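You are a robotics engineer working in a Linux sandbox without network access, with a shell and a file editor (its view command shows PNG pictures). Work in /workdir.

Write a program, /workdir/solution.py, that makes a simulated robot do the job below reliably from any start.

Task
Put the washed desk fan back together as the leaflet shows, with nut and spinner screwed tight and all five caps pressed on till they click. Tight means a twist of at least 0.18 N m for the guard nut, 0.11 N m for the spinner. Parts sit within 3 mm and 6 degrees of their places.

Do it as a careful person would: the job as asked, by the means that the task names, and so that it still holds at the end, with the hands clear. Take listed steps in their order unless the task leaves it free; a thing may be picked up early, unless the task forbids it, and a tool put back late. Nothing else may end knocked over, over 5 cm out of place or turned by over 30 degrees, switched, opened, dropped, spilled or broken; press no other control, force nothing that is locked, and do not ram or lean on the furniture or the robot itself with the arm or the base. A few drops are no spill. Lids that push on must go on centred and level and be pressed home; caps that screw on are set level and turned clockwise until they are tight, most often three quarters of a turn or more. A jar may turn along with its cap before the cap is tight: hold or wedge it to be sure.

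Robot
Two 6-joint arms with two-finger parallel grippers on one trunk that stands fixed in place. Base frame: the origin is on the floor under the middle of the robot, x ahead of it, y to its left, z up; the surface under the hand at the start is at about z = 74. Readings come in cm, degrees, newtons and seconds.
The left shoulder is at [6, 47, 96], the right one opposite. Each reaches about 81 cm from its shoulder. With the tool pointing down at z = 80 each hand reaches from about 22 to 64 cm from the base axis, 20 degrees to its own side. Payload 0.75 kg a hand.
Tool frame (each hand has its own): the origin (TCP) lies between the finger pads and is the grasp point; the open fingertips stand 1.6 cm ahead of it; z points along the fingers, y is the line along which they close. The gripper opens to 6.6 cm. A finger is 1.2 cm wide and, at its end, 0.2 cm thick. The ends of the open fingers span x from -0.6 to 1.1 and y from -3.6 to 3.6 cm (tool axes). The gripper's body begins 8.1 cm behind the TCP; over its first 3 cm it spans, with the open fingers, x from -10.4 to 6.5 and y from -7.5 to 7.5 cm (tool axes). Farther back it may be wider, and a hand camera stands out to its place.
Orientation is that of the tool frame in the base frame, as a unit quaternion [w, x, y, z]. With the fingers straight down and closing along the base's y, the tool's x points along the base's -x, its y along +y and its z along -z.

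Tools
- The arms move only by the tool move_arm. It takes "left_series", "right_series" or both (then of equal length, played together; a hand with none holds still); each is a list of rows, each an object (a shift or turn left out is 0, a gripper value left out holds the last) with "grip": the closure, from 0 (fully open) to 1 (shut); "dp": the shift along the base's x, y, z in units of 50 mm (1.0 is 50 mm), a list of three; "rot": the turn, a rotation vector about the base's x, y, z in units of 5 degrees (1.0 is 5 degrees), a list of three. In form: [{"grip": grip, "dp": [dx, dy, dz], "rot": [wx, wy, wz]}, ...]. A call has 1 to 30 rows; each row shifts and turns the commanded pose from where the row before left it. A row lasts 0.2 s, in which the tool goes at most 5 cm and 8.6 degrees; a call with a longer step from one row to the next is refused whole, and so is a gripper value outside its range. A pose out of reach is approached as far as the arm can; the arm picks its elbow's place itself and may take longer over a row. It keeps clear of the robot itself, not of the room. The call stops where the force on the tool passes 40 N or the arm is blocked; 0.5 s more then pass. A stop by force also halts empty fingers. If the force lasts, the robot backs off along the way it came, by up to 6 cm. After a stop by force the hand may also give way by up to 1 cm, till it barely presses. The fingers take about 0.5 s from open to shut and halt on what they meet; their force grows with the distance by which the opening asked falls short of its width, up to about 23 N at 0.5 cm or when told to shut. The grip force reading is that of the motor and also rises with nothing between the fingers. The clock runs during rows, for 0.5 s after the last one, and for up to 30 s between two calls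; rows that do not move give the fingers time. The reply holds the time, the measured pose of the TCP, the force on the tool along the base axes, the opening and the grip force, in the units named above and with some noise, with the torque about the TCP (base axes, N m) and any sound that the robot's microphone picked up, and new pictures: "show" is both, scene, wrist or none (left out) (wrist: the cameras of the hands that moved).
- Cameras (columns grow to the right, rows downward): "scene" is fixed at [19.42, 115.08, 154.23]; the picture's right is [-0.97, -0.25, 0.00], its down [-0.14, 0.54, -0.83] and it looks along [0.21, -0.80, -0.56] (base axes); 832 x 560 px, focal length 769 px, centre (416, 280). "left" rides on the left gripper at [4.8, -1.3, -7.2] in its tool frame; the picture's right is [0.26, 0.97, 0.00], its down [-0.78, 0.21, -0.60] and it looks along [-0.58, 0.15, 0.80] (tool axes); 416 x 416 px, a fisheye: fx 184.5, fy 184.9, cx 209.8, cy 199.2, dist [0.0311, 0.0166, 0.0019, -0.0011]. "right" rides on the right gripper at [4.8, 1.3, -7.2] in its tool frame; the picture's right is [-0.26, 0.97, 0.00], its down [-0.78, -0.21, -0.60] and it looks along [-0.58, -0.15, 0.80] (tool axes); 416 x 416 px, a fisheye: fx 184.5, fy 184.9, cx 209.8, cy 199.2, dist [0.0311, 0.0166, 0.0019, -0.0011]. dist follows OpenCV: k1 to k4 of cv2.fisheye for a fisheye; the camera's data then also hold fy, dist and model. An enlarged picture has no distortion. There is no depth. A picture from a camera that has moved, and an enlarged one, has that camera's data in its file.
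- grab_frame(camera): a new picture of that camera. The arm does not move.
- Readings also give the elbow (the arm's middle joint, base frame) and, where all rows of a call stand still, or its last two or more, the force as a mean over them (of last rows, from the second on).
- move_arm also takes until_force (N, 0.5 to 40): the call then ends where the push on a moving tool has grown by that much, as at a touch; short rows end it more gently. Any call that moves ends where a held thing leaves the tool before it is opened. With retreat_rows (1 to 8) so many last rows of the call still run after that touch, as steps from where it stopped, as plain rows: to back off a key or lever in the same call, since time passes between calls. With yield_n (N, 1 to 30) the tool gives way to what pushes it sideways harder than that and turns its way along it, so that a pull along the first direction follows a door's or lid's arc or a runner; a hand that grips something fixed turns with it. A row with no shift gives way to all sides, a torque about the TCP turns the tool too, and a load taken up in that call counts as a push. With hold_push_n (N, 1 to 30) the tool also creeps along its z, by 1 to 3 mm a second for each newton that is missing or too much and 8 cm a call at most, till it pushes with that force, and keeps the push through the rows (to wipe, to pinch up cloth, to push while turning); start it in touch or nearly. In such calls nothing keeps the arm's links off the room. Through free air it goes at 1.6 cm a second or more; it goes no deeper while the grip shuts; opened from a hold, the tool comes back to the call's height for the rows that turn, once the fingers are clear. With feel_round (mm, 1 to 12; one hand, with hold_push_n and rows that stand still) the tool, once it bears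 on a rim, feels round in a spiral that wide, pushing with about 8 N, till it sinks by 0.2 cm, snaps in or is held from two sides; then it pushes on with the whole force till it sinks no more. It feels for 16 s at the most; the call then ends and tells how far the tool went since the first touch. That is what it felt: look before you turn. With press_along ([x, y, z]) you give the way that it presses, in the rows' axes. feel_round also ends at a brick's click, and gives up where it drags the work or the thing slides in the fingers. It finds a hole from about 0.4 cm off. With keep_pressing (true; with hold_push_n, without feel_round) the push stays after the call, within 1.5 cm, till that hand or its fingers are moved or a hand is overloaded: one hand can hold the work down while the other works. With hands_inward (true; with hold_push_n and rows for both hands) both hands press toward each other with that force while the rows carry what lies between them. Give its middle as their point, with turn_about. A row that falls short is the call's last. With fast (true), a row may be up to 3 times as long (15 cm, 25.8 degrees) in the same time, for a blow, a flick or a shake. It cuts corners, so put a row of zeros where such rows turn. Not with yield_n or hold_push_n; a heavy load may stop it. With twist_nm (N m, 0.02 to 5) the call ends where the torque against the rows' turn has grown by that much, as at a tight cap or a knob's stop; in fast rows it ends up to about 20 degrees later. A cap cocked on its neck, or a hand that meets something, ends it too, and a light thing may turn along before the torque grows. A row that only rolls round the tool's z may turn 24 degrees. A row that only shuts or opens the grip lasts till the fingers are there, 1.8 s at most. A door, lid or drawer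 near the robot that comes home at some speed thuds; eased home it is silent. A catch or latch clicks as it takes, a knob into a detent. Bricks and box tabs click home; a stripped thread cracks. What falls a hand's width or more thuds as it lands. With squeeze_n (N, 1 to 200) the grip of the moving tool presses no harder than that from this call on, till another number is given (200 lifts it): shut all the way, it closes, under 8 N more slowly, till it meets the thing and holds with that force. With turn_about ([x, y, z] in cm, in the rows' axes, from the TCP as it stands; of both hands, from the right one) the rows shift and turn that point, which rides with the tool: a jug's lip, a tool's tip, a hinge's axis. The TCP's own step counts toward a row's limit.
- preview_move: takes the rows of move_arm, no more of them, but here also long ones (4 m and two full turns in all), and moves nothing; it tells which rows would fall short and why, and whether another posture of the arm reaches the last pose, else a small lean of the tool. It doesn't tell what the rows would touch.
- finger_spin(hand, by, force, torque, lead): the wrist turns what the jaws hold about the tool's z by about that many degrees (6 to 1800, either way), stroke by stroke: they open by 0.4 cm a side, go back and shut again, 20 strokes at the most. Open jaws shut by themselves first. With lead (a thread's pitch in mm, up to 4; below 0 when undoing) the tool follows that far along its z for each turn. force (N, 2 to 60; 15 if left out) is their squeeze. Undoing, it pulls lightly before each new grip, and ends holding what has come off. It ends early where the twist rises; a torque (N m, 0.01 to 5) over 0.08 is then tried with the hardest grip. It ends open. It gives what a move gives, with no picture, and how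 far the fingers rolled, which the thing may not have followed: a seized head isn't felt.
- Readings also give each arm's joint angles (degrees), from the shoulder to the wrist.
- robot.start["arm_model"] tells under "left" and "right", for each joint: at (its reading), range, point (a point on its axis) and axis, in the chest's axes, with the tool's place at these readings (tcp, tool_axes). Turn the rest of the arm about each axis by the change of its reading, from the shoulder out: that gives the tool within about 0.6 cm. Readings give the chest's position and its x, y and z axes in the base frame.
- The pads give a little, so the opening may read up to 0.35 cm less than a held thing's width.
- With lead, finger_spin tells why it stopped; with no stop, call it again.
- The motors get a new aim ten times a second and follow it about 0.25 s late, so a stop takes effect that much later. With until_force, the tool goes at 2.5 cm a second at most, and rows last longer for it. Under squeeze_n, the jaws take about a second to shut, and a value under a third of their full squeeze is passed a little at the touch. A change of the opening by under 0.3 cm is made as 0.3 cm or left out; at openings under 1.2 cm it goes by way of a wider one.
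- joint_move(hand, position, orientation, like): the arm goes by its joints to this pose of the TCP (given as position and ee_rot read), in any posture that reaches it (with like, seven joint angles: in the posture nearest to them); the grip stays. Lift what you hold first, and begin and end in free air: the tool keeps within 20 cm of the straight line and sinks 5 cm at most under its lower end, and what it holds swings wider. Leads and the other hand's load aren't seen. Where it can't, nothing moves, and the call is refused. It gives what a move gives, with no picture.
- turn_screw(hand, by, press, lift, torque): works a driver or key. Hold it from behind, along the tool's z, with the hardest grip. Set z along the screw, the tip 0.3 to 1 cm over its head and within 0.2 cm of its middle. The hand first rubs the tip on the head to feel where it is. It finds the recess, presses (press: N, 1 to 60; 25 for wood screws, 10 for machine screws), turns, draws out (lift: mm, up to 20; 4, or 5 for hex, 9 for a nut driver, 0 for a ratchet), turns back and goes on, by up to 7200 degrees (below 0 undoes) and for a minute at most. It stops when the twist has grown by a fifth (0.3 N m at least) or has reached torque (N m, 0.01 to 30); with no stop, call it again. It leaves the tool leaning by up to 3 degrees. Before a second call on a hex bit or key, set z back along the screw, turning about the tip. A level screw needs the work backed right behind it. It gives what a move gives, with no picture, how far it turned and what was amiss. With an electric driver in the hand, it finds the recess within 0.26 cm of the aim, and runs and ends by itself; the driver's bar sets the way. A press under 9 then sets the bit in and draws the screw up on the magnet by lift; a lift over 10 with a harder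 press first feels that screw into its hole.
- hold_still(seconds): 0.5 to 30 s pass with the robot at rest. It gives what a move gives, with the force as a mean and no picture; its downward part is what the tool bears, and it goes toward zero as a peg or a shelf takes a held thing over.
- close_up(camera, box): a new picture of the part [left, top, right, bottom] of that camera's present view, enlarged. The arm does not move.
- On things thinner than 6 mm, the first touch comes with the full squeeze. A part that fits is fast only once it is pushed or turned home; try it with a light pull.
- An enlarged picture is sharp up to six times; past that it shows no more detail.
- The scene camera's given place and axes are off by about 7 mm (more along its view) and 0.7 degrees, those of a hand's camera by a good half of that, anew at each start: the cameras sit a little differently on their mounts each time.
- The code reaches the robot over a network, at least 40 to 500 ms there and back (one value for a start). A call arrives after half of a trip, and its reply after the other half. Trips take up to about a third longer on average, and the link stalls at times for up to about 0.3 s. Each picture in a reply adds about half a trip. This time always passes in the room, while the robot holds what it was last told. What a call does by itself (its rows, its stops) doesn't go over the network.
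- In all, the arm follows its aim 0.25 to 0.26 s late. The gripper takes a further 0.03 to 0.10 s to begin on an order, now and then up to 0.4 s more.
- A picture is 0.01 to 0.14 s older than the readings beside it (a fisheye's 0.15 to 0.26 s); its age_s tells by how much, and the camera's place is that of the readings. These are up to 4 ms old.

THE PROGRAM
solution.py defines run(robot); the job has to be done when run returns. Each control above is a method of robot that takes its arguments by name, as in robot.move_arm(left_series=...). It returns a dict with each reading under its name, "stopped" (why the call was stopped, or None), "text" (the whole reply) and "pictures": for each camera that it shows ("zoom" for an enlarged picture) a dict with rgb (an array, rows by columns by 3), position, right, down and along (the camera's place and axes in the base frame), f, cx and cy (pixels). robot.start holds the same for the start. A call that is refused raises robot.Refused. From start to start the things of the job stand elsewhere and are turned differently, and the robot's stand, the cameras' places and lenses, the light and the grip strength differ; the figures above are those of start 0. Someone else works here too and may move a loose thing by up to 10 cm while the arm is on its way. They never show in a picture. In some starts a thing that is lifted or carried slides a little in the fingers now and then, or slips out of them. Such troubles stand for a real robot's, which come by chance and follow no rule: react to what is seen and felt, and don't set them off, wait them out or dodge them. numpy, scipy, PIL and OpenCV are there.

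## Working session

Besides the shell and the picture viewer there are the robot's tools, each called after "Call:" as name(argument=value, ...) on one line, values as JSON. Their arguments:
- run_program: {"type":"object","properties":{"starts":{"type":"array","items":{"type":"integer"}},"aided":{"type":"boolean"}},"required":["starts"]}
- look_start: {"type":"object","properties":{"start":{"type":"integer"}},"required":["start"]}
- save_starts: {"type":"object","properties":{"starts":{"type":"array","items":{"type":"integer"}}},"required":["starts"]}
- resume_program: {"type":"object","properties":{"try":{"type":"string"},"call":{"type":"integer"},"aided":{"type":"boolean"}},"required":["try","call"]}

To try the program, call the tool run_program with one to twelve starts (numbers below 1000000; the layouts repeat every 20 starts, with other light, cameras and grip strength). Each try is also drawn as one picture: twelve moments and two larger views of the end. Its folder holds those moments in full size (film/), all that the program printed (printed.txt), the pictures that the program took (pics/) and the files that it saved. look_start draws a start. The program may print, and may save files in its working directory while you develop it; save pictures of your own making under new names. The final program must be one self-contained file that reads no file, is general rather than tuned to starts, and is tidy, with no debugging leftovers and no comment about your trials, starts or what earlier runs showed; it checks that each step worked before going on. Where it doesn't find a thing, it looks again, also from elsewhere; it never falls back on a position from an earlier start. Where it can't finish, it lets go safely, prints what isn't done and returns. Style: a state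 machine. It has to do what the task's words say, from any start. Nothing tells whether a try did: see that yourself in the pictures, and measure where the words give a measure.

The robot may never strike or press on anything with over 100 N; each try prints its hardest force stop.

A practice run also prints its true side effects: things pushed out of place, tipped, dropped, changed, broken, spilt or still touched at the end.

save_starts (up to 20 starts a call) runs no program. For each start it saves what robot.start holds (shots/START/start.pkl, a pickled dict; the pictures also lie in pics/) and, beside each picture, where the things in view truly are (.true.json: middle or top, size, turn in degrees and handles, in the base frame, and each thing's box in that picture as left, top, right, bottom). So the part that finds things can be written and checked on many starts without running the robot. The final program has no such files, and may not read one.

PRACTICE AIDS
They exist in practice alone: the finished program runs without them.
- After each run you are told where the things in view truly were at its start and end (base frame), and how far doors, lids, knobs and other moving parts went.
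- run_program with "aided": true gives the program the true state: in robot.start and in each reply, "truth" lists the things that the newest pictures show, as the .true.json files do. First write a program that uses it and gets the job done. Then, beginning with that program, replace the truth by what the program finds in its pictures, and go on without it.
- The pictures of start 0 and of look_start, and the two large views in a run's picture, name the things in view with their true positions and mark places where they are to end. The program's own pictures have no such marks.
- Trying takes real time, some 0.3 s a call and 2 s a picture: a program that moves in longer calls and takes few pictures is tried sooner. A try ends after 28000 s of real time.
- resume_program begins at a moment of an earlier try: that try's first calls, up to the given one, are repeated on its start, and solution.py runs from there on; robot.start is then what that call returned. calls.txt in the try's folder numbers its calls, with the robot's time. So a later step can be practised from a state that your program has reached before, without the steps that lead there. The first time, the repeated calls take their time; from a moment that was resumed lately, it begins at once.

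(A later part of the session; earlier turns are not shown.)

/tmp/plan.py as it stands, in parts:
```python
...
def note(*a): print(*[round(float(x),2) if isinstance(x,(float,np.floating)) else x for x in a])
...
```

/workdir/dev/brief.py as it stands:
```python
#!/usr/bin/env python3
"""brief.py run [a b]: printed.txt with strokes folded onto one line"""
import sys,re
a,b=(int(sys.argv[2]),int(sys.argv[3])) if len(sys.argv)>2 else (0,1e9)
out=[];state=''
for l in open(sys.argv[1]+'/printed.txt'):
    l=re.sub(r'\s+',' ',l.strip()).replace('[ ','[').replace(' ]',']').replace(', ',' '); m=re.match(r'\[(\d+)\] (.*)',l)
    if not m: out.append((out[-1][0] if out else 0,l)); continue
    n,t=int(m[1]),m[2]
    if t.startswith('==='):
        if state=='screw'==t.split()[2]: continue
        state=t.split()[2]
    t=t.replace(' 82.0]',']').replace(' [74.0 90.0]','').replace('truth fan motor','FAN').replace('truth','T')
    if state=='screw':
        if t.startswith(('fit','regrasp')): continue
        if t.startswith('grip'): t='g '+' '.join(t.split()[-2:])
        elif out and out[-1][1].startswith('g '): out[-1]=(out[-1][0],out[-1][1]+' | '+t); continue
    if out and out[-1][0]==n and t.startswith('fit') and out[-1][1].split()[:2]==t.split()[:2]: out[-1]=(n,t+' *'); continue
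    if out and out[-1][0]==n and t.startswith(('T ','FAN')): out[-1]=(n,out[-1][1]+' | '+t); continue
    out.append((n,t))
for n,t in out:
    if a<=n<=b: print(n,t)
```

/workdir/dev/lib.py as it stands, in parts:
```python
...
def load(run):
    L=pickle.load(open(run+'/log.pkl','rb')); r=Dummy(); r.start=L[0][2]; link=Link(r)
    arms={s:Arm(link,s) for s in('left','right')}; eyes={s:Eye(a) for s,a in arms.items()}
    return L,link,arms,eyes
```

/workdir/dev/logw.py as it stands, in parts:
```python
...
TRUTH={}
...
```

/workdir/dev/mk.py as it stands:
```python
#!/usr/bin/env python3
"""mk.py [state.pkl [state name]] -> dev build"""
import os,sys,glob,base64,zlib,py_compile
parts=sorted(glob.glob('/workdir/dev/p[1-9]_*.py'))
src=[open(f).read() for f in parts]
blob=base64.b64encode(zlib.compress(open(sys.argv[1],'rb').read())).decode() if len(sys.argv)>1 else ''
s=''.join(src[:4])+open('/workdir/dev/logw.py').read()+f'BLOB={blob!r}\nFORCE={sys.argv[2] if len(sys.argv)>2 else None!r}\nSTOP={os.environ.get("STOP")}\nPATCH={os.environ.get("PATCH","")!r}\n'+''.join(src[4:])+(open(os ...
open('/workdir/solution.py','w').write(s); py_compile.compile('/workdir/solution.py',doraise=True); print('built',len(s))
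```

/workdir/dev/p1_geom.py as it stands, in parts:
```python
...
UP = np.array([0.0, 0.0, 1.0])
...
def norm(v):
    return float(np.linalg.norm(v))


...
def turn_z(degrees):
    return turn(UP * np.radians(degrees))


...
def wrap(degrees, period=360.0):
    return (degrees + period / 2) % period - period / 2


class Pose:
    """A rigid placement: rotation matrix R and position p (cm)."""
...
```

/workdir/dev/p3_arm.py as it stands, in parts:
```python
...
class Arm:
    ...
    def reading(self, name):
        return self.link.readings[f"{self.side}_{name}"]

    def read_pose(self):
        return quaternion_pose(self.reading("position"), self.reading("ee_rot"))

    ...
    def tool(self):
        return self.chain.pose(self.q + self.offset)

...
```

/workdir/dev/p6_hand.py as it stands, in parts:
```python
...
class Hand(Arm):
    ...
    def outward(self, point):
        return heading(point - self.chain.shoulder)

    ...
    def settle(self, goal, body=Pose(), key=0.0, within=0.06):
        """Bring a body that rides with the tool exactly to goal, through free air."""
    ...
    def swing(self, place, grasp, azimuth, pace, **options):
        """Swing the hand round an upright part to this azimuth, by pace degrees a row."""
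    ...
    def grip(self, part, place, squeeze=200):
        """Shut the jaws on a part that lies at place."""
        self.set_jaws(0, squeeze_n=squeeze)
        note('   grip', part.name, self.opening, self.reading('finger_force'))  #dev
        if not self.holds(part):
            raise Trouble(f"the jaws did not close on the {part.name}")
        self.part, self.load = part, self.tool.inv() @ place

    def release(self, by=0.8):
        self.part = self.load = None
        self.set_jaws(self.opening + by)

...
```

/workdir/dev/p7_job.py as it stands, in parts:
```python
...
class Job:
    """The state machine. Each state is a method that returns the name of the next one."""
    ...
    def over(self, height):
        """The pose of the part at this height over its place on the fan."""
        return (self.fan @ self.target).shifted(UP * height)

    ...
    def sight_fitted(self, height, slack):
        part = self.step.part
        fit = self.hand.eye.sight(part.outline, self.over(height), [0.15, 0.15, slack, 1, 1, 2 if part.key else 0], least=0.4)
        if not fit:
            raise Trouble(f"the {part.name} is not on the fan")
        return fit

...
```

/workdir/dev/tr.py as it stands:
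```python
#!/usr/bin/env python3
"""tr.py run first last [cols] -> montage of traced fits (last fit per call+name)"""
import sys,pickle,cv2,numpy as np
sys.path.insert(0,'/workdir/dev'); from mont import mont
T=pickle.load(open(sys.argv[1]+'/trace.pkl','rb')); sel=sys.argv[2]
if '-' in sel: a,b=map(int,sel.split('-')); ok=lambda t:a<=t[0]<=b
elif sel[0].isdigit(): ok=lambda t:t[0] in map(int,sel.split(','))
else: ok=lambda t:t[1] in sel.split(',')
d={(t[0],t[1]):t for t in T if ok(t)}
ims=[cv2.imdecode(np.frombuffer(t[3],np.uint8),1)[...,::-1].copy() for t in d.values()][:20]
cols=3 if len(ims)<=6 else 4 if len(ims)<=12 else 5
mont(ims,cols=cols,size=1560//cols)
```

Call:
resume_program(try="018_start25", call=604, aided=true)

```text
start 25: the program ran to its end; ended at 1202 s after 45 calls; force stops 1, the hardest at 40 N; side effects: none; picture: runs/019_start25/film.png
truly, at the start (base frame, cm): fan motor middle [47.7, 0.9, 82.0], turned -96.0 degrees; rear guard middle [57.9, 23.2, 76.9], turned -90.0 degrees; fan rotor middle [41.0, 29.1, 75.8], turned -90.0 degrees; front guard middle [56.1, -25.1, 76.7], turned -89.0 degrees; guard nut middle [42.9, 16.8, 75.1], turned -90.0 degrees; spinner middle [42.1, -18.8, 75.2], turned -89.0 degrees; centre cap middle [35.6, -19.9, 75.1], turned -89.0 degrees; locking cap middle [42.2, -26.8, 75.1], turned -89.0 degrees; locking cap middle [42.2, -32.8, 75.1], turned -89.0 degrees; locking cap middle [36.2, -26.9, 75.1], turned -89.0 degrees; locking cap middle [36.2, -32.9, 75.1], turned -89.0 degrees; guard tray middle [48.7, -27.2, 74.7], turned -89.0 degrees; rotor tray middle [50.4, 25.7, 74.7], turned -90.0 degrees
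truly, at the end (base frame, cm): fan motor middle [35.7, -0.6, 82.0], turned 147.0 degrees; rear guard middle [35.6, -0.4, 86.5], turned 147.0 degrees; fan rotor middle [35.3, -1.1, 87.5], turned -131.0 degrees; front guard middle [35.6, -0.4, 89.9], turned -33.0 degrees; guard nut middle [35.7, -0.6, 85.0], turned 143.0 degrees; spinner middle [35.7, -0.6, 89.7], turned -74.0 degrees; centre cap middle [35.6, -19.9, 75.1], turned -89.0 degrees; locking cap middle [33.6, 9.1, 88.8], turned 49.0 degrees; locking cap middle [42.2, -32.8, 75.1], turned -89.0 degrees; locking cap middle [36.2, -26.9, 75.1], turned -89.0 degrees; locking cap middle [36.2, -32.9, 75.1], turned -89.0 degrees; rotor tray middle [50.4, 25.7, 74.7], turned -90.0 degrees; guard tray middle [48.7, -27.2, 74.7], turned -89.0 degrees
ing cap [33.6, 9.1, 89.0] 50.0 0 [88.3, 89.8]
[637] === state press 5 t 1186.0
[638]      fit locking_cap 0.92 150 [33.67  9.15 88.04] d [ 0.01 -0.   -0.35] tilt 0.13 yaw 78.63
[640]       settle [-0.12  0.09 -0.05  0.22] 0.02
[641]       settle [ 0.03  0.04 -0.09  0.8 ] 0.48
[642] press 4 [ 0.02 -0.06  0.02] [1.5, 3.6, 2.4] 0.0
[642]    truth fan motor [35.7, -0.5, 82.0] 147.0 0 [74.0, 90.0]
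[642]    truth locking cap [33.6, 9.1, 88.9] 50.0 2 [88.1, 89.7]
[643] press 8 [ 0.05 -0.16 -0.06] [0.6, 4.6, 5.5] 0.0
[643]    truth fan motor [35.7, -0.5, 82.0] 147.0 0 [74.0, 90.0]
[643]    truth locking cap [33.6, 9.1, 88.8] 50.0 6 [88.0, 89.7]
[644]    ! move_arm None ['heard: snap']
[644] press 12 [ 0.02 -0.09 -0.1 ] [-1.5, -0.9, 10.0] 0.0
[644]    truth fan motor [35.7, -0.5, 82.0] 147.0 0 [74.0, 90.0]
[644]    truth locking cap [33.6, 9.1, 88.8] 50.0 2 [88.0, 89.6]
[645] press 16 [ 0.01 -0.1  -0.11] [5.6, 14.0, 15.0] 0.0
[645]    truth fan motor [35.7, -0.5, 82.0] 147.0 0 [74.0, 90.0]
[645]    truth locking cap [33.6, 9.1, 88.8] 50.0 2 [88.0, 89.6]
[646] press 20 [ 0.01 -0.11 -0.11] [7.4, 16.3, 20.1] 0.0
[646]    truth fan motor [35.7, -0.5, 82.0] 147.0 0 [74.0, 90.0]
[646]    truth locking cap [33.6, 9.1, 88.8] 50.0 2 [88.0, 89.6]
[647] press 24 [ 0.03 -0.1  -0.13] [3.5, 11.2, 24.8] 0.0
[647]    truth fan motor [35.7, -0.5, 82.0] 147.0 0 [74.0, 90.0]
[647]    truth locking cap [33.6, 9.1, 88.8] 50.0 1 [88.0, 89.5]
[648] press 28 [ 0.04 -0.13 -0.13] [5.4, 14.7, 29.0] 0.0
[648]    truth fan motor [35.7, -0.5, 82.0] 147.0 0 [74.0, 90.0]
[648]    truth locking cap [33.6, 9.1, 88.8] 49.0 2 [88.0, 89.5]
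[649]    ! move_arm stopped in row 4 (right hand): the force on the tool passed its limit at 40 N (the readings are from after the stop); the commanded pose is now the measured one []
[649] press 32 [ 0.09 -0.14 -0.04] [0.1, -1.0, -0.6] 0.0
[649]    truth fan motor [35.7, -0.6, 82.0] 147.0 0 [74.0, 90.0]
[649]    truth locking cap [33.6, 9.1, 88.8] 49.0 0 [88.0, 89.5]
Traceback (most recent call last):
  File "solution.py", line 1598, in run
    state = getattr(job, state)()
  File "solution.py", line 1567, in press
    hand.check(reply)
    ~~~~~~~~~~^^^^^^^
  File "solution.py", line 623, in check
    raise Trouble(f"the {self.side} arm {reply['stopped']}")
<run_path>.Trouble: the right arm stopped in row 4 (right hand): the force on the tool passed its limit at 40 N (the readings are from after the stop); the commanded pose is now the measured one
wall 335 cpu 5
```

```bash
cd /workdir; python3 dev/brief.py runs/019_start25 0 641| cut -c1-210; python3 - <<'E'
import pickle
L=pickle.load(open('/workdir/runs/019_start25/log.pkl','rb'))
r=L[644-604][2]; print({k:v for k,v in r.items() if k not in('truth','text') and not k.startswith(('left','right'))})
print([t for t in r['truth'] if t['name'] in('locking cap','spinner')][:2])
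E
python3 dev/tr.py runs/019_start25 610-640
```

```text
604 === state find 5 t 1126.7
609 fit locking_cap 0.94 150 [42.08 -26.79 74.4] d [-0.01 -0. 0.03] tilt 0.12 yaw -0.0 *
609 === state take 5 t 1133.5
609 plan locking cap lean 34.0 strain [5.52 3.83] stretch [42.98 52.77] [array([-39. 58. 132.]) array([16. 41. -27.])]
613 fit locking_cap 0.91 150 [42.14 -26.86 74.38] d [0.06 -0.07 -0.02] tilt 0.17 yaw -60.74
614 settle [0.26 0.05 0.02 -0.42] 0.22
615 settle [-0.03 0.04 -0.08 -0.57] 1.03
616 grip locking cap 1.6 21.4
618 fit locking_cap 0.81 102 [42.04 -26.99 77.1] d [-0.03 -0.01 0.02] tilt 0.96 yaw -60.84
618 === state carry 5 t 1153.7
624 fit outline 0.63 658 [35.73 -0.45 73.93] d [-0. -0. 0.] tilt 0.21 yaw 56.95 *
625 fit pin 0.93 72 [33.66 9.16 73.9] d [-0.04 -0.03 -0.02] tilt 0.01 yaw 56.96
626 fit locking_cap 0.83 103 [33.63 9.2 91.13] d [0.01 0.06 -0.01] tilt 2.2 yaw 78.91 | FAN [35.7 -0.5] 147.0 0
626 === state insert 5 t 1168.9
628 fit locking_cap 0.82 101 [33.67 9.17 89.86] d [-0. -0. 0.] tilt 0.09 yaw 78.55
629 settle [0.01 -0.07 0.07 -0.25] 0.13
630 settle [0.02 -0.1 0.07 -0.28] 0.21
631 settle [-0.01 0.01 0.12 -0.35] 0.33
632 settle [-0.02 -0.01 0.05 -0.27] 0.28
633 fit locking_cap 0.83 101 [33.63 9.15 89.25] d [-0. -0. 0.] tilt 0.3 yaw 78.36 | FAN [35.7 -0.5] 147.0 0 | T locking cap [33.6 9.1 90.1] 50.0 0 [89.4 90.9]
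634 lower 0.0 [-0.02 -0.09 -0.24 -0.05] [-3.9 -4.4 -2.4]
635 fit locking_cap 0.76 100 [33.64 9.05 88.17] d [-0. -0.02 0.01] tilt 0.56 yaw 78.58 | FAN [35.7 -0.5] 147.0 0 | T locking cap [33.6 9.1 89.0] 50.0 0 [88.3 89.8]
637 === state press 5 t 1186.0
638 fit locking_cap 0.92 150 [33.67 9.15 88.04] d [0.01 -0. -0.35] tilt 0.13 yaw 78.63
640 settle [-0.12 0.09 -0.05 0.22] 0.02
641 settle [0.03 0.04 -0.09 0.8] 0.48
{'stopped': None, 'time_s': 1195.0, 'chest position': [-0.02, -0.0, 96.0], 'chest axes': [[1.0, 0.0, 0.0001], [0.0, 1.0, 0.0], [-0.0001, 0.0, 1.0]], 'heard': 'snap', 'pictures': {}}
[{'name': 'locking cap', 'centre': [33.6, 9.1, 88.8], 'size': [1.7, 1.7, 1.5], 'yaw': 50.0, 'tilt': 2, 'foot_top_z': [88.0, 89.6]}, {'name': 'locking cap', 'centre': [42.2, -32.8, 75.1], 'size': [1.7, 1.7, 1.5], 'yaw': -89.0, 'tilt': 0, 'foot_top_z': [74.4, 75.9]}]
```

View /tmp/m.png

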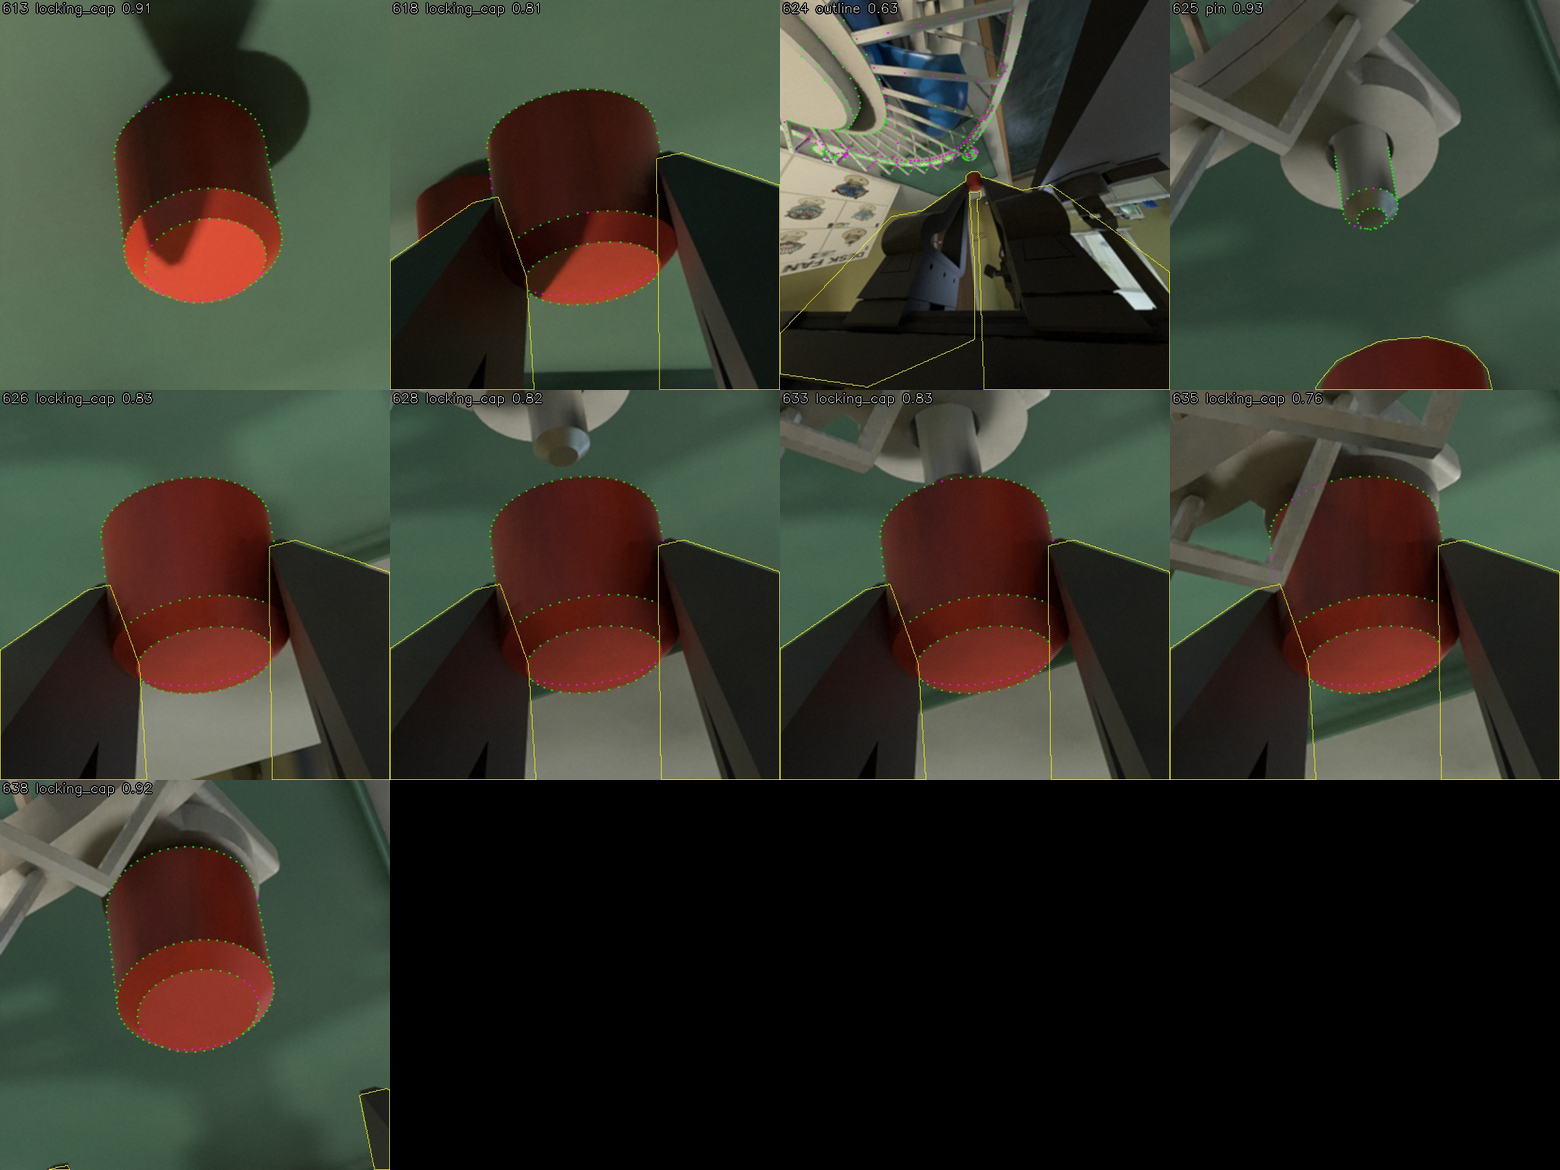

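```bash
cd /workdir/dev && cat > x_spin.py <<'E'

def exp(self):
    step,part,hand=self.step,self.step.part,self.hand
    grasp=part.grasps[5]; half=45; height=14.95; outward=hand.outward(self.fan.p)
    hand.swing(self.over(height),grasp,outward+half,8.4)
    for sq,sense in ((0,1),(200,1),(200,1),(7,-1),(12,-1),(200,-1),(200,1)):
        place=self.sight_fitted(height,0.1).upright
        height = place.p[2] - self.fan.p[2]
        self.fan = Pose(self.fan.R, place.p - UP * height)
        goal = Pose(turn_z(outward + sense*half), place.p) @ grasp
        hand.swing(place, grasp, outward + sense*half, 8.4)
        if norm(goal.p - hand.tool.p) > 0.2: hand.settle(goal, within=0.1)
        if sq: hand.grip(part,place,sq)
        T=[];Y=[];O=[]
        for a in np.linspace(half,-half,10)[1:]:
            hand.swing(place, grasp, outward +sense*a, 6, free=False)
            axis=hand.read_pose().axis; T.append(np.dot(hand.reading('wrist_torque'),axis)/axis[2]); O.append(hand.opening)
            Y.append((int(TRUTH['fan motor']['yaw']),int(wrap(TRUTH['spinner']['yaw']-TRUTH['fan motor']['yaw']))))
        note('RES',sq,sense,np.array(T),np.mean(T),O,Y)
        if sq: hand.release(1.6)
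    return 'done'
Job.exp=exp
E
EXP=x_spin.py ./mk.py ../runs/017_start25/state_485_screw.pkl exp
```

```text
built 79959
```

Call:
resume_program(try="017_start25", call=485, aided=true)

```text
start 25: the program ran to its end; ended at 1064 s after 90 calls; force stops 0; side effects: none; picture: runs/020_start25/film.png
truly, at the start (base frame, cm): fan motor middle [47.7, 0.9, 82.0], turned -96.0 degrees; rear guard middle [57.9, 23.2, 76.9], turned -90.0 degrees; fan rotor middle [41.0, 29.1, 75.8], turned -90.0 degrees; front guard middle [56.1, -25.1, 76.7], turned -89.0 degrees; guard nut middle [42.9, 16.8, 75.1], turned -90.0 degrees; spinner middle [42.1, -18.8, 75.2], turned -89.0 degrees; centre cap middle [35.6, -19.9, 75.1], turned -89.0 degrees; locking cap middle [42.2, -26.8, 75.1], turned -89.0 degrees; locking cap middle [42.2, -32.8, 75.1], turned -89.0 degrees; locking cap middle [36.2, -26.9, 75.1], turned -89.0 degrees; locking cap middle [36.2, -32.9, 75.1], turned -89.0 degrees; guard tray middle [48.7, -27.2, 74.7], turned -89.0 degrees; rotor tray middle [50.4, 25.7, 74.7], turned -90.0 degrees
truly, at the end (base frame, cm): fan motor middle [35.6, -0.5, 82.0], turned 148.0 degrees; rear guard middle [35.6, -0.4, 86.5], turned 148.0 degrees; fan rotor middle [35.3, -1.0, 87.5], turned -130.0 degrees; front guard middle [56.1, -25.1, 76.7], turned -89.0 degrees; guard nut middle [35.6, -0.5, 85.0], turned 143.0 degrees; spinner middle [35.6, -0.5, 89.7], turned -64.0 degrees; centre cap middle [35.6, -19.9, 75.1], turned -89.0 degrees; locking cap middle [42.2, -26.8, 75.1], turned -89.0 degrees; locking cap middle [42.2, -32.8, 75.1], turned -89.0 degrees; locking cap middle [36.2, -26.9, 75.1], turned -89.0 degrees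; locking cap middle [36.2, -32.9, 75.1], turned -89.0 degrees; guard tray middle [48.7, -27.2, 74.7], turned -89.0 degrees; rotor tray middle [50.4, 25.7, 74.7], turned -90.0 degrees
31 [35.74 -0.18 88.86] d [-0.27  0.51 -0.04] tilt 0.23 yaw 57.95
[497] RES 0 1 [-0.08 -0.04 -0.1  -0.02 -0.05 -0.14 -0.08 -0.05 -0.09] -0.07 [4.28, 4.28, 4.28, 4.28, 4.28, 4.28, 4.28, 4.28, 4.28] [(154, 155), (154, 155), (154, 155), (154, 155), (154, 155), (154, 155), (154, 155), (154, 155), (154, 155)]
[498]      fit spinner 0.87 132 [35.76 -0.15 88.82] d [ 0.01  0.02 -0.04] tilt 0.37 yaw 57.95
[500]    grip spinner 2.64 20.3
[509] RES 200 1 [0.11 0.07 0.2  0.04 0.01 0.2  0.25 0.13 0.11] 0.13 [2.64, 2.64, 2.72, 2.72, 2.64, 2.64, 2.68, 2.72, 2.68] [(152, 148), (152, 140), (152, 139), (152, 139), (152, 139), (152, 139), (152, 139), (152, 139), (152, 139)]
[511]      fit spinner 0.87 132 [35.78 -0.32 88.82] d [ 0.02 -0.17  0.01] tilt 0.18 yaw 57.95
[513]    grip spinner 2.68 20.6
[522] RES 200 1 [0.14 0.13 0.18 0.15 0.03 0.12 0.15 0.27 0.15] 0.15 [2.64, 2.64, 2.68, 2.72, 2.68, 2.64, 2.64, 2.72, 2.72] [(152, 139), (152, 139), (149, 139), (148, 138), (148, 138), (148, 138), (148, 138), (148, 138), (148, 138)]
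[524]      fit spinner 0.86 131 [35.71 -0.43 88.8 ] d [-0.06 -0.1  -0.02] tilt 0.31 yaw 57.95
[526]    grip spinner 2.76 6.2
[535] RES 7 -1 [ 0.01  0.02 -0.   -0.01  0.09  0.08  0.02 -0.03 -0.04] 0.02 [2.76, 2.68, 2.72, 2.72, 2.76, 2.72, 2.72, 2.72, 2.76] [(148, 139), (148, 139), (148, 139), (148, 139), (148, 139), (148, 139), (148, 139), (148, 139), (148, 139)]
[537]      fit spinner 0.9 132 [35.71 -0.43 88.82] d [ 0.   -0.01  0.02] tilt 0.23 yaw 57.95
[539]    grip spinner 2.72 13.0
[548] RES 12 -1 [-0.02 -0.01 -0.05 -0.06 -0.05  0.04 -0.02 -0.05 -0.11] -0.04 [2.72, 2.68, 2.68, 2.72, 2.72, 2.72, 2.68, 2.68, 2.72] [(148, 139), (148, 139), (148, 139), (148, 139), (148, 140), (148, 140), (148, 141), (148, 141), (148, 144)]
[550]      fit spinner 0.91 132 [35.72 -0.41 88.83] d [0.01 0.02 0.  ] tilt 0.11 yaw 57.95
[552]    grip spinner 2.68 20.8
[561] RES 200 -1 [0.04 0.05 0.1  0.08 0.1  0.04 0.08 0.05 0.04] 0.06 [2.68, 2.68, 2.68, 2.68, 2.68, 2.68, 2.68, 2.68, 2.68] [(148, 153), (148, 163), (148, 173), (148, -176), (148, -167), (148, -157), (148, -147), (148, -137), (148, -127)]
[563]      fit spinner 0.93 132 [35.73 -0.41 88.85] d [0.01 0.   0.02] tilt 0.08 yaw 57.95
[565]    grip spinner 2.68 20.4
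[574] RES 200 1 [-0.12 -0.05  0.03 -0.05 -0.02 -0.09 -0.01  0.    0.03] -0.03 [2.68, 2.68, 2.68, 2.68, 2.68, 2.68, 2.68, 2.68, 2.64] [(147, -136), (146, -145), (146, -155), (148, -167), (148, -176), (148, 174), (148, 164), (148, 154), (148, 148)]
wall 189 cpu 2
```

```bash
cd /workdir; grep RES runs/020_start25/printed.txt
```

```text
[497] RES 0 1 [-0.08 -0.04 -0.1  -0.02 -0.05 -0.14 -0.08 -0.05 -0.09] -0.07 [4.28, 4.28, 4.28, 4.28, 4.28, 4.28, 4.28, 4.28, 4.28] [(154, 155), (154, 155), (154, 155), (154, 155), (154, 155), (154, 155), (154, 155), (154, 155), (154, 155)]
[509] RES 200 1 [0.11 0.07 0.2  0.04 0.01 0.2  0.25 0.13 0.11] 0.13 [2.64, 2.64, 2.72, 2.72, 2.64, 2.64, 2.68, 2.72, 2.68] [(152, 148), (152, 140), (152, 139), (152, 139), (152, 139), (152, 139), (152, 139), (152, 139), (152, 139)]
[522] RES 200 1 [0.14 0.13 0.18 0.15 0.03 0.12 0.15 0.27 0.15] 0.15 [2.64, 2.64, 2.68, 2.72, 2.68, 2.64, 2.64, 2.72, 2.72] [(152, 139), (152, 139), (149, 139), (148, 138), (148, 138), (148, 138), (148, 138), (148, 138), (148, 138)]
[535] RES 7 -1 [ 0.01  0.02 -0.   -0.01  0.09  0.08  0.02 -0.03 -0.04] 0.02 [2.76, 2.68, 2.72, 2.72, 2.76, 2.72, 2.72, 2.72, 2.76] [(148, 139), (148, 139), (148, 139), (148, 139), (148, 139), (148, 139), (148, 139), (148, 139), (148, 139)]
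[548] RES 12 -1 [-0.02 -0.01 -0.05 -0.06 -0.05  0.04 -0.02 -0.05 -0.11] -0.04 [2.72, 2.68, 2.68, 2.72, 2.72, 2.72, 2.68, 2.68, 2.72] [(148, 139), (148, 139), (148, 139), (148, 139), (148, 140), (148, 140), (148, 141), (148, 141), (148, 144)]
[561] RES 200 -1 [0.04 0.05 0.1  0.08 0.1  0.04 0.08 0.05 0.04] 0.06 [2.68, 2.68, 2.68, 2.68, 2.68, 2.68, 2.68, 2.68, 2.68] [(148, 153), (148, 163), (148, 173), (148, -176), (148, -167), (148, -157), (148, -147), (148, -137), (148, -127)]
[574] RES 200 1 [-0.12 -0.05  0.03 -0.05 -0.02 -0.09 -0.01  0.    0.03] -0.03 [2.68, 2.68, 2.68, 2.68, 2.68, 2.68, 2.68, 2.68, 2.64] [(147, -136), (146, -145), (146, -155), (148, -167), (148, -176), (148, 174), (148, 164), (148, 154), (148, 148)]
```

```bash
cd /workdir/dev; ls -la; wc -l p*.py
```

```text
total 168
drwxr-xr-x 3 agent agent  4096 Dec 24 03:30 .
drwxr-xr-x 8 agent agent  4096 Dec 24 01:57 ..
-rw-r--r-- 1 agent agent  1626 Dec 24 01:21 base0.py
-rw-r--r-- 1 agent agent  1199 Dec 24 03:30 brief.py
-rwxr-xr-x 1 agent agent   149 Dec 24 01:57 build.sh
-rw-r--r-- 1 agent agent  2642 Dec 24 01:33 calib.py
-rw-r--r-- 1 agent agent  4220 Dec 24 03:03 dims.py
-rw-r--r-- 1 agent agent  1249 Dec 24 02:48 dq.py
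-rw-r--r-- 1 agent agent   281 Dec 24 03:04 ed.py
-rw-r--r-- 1 agent agent  1482 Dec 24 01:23 kin.py
-rw-r--r-- 1 agent agent  1581 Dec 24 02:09 lib.py
-rw-r--r-- 1 agent agent  3322 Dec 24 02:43 logw.py
-rwxr-xr-x 1 agent agent   705 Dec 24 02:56 mk.py
-rw-r--r-- 1 agent agent   556 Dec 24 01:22 mont.py
-rw-r--r-- 1 agent agent  1390 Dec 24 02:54 nud.py
drwxr-xr-x 2 agent agent  4096 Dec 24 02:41 old1
-rw-r--r-- 1 agent agent  2669 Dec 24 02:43 p1_geom.py
-rw-r--r-- 1 agent agent 15227 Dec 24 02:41 p2_vision.py
-rw-r--r-- 1 agent agent  9045 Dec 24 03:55 p3_arm.py
-rw-r--r-- 1 agent agent  9989 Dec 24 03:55 p4_parts.py
-rw-r--r-- 1 agent agent  7435 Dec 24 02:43 p5_eye.py
-rw-r--r-- 1 agent agent  9350 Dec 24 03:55 p6_hand.py
-rw-r--r-- 1 agent agent 14115 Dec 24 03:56 p7_job.py
-rw-r--r-- 1 agent agent  4034 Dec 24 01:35 shapes_par.py
-rwxr-xr-x 1 agent agent   661 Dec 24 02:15 tr.py
-rw-r--r-- 1 agent agent  1184 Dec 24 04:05 x_spin.py
-rw-r--r-- 1 agent agent  1714 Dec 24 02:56 x_views.py
  105 p1_geom.py
  319 p2_vision.py
  212 p3_arm.py
  278 p4_parts.py
  144 p5_eye.py
  199 p6_hand.py
  294 p7_job.py
 1551 total
```

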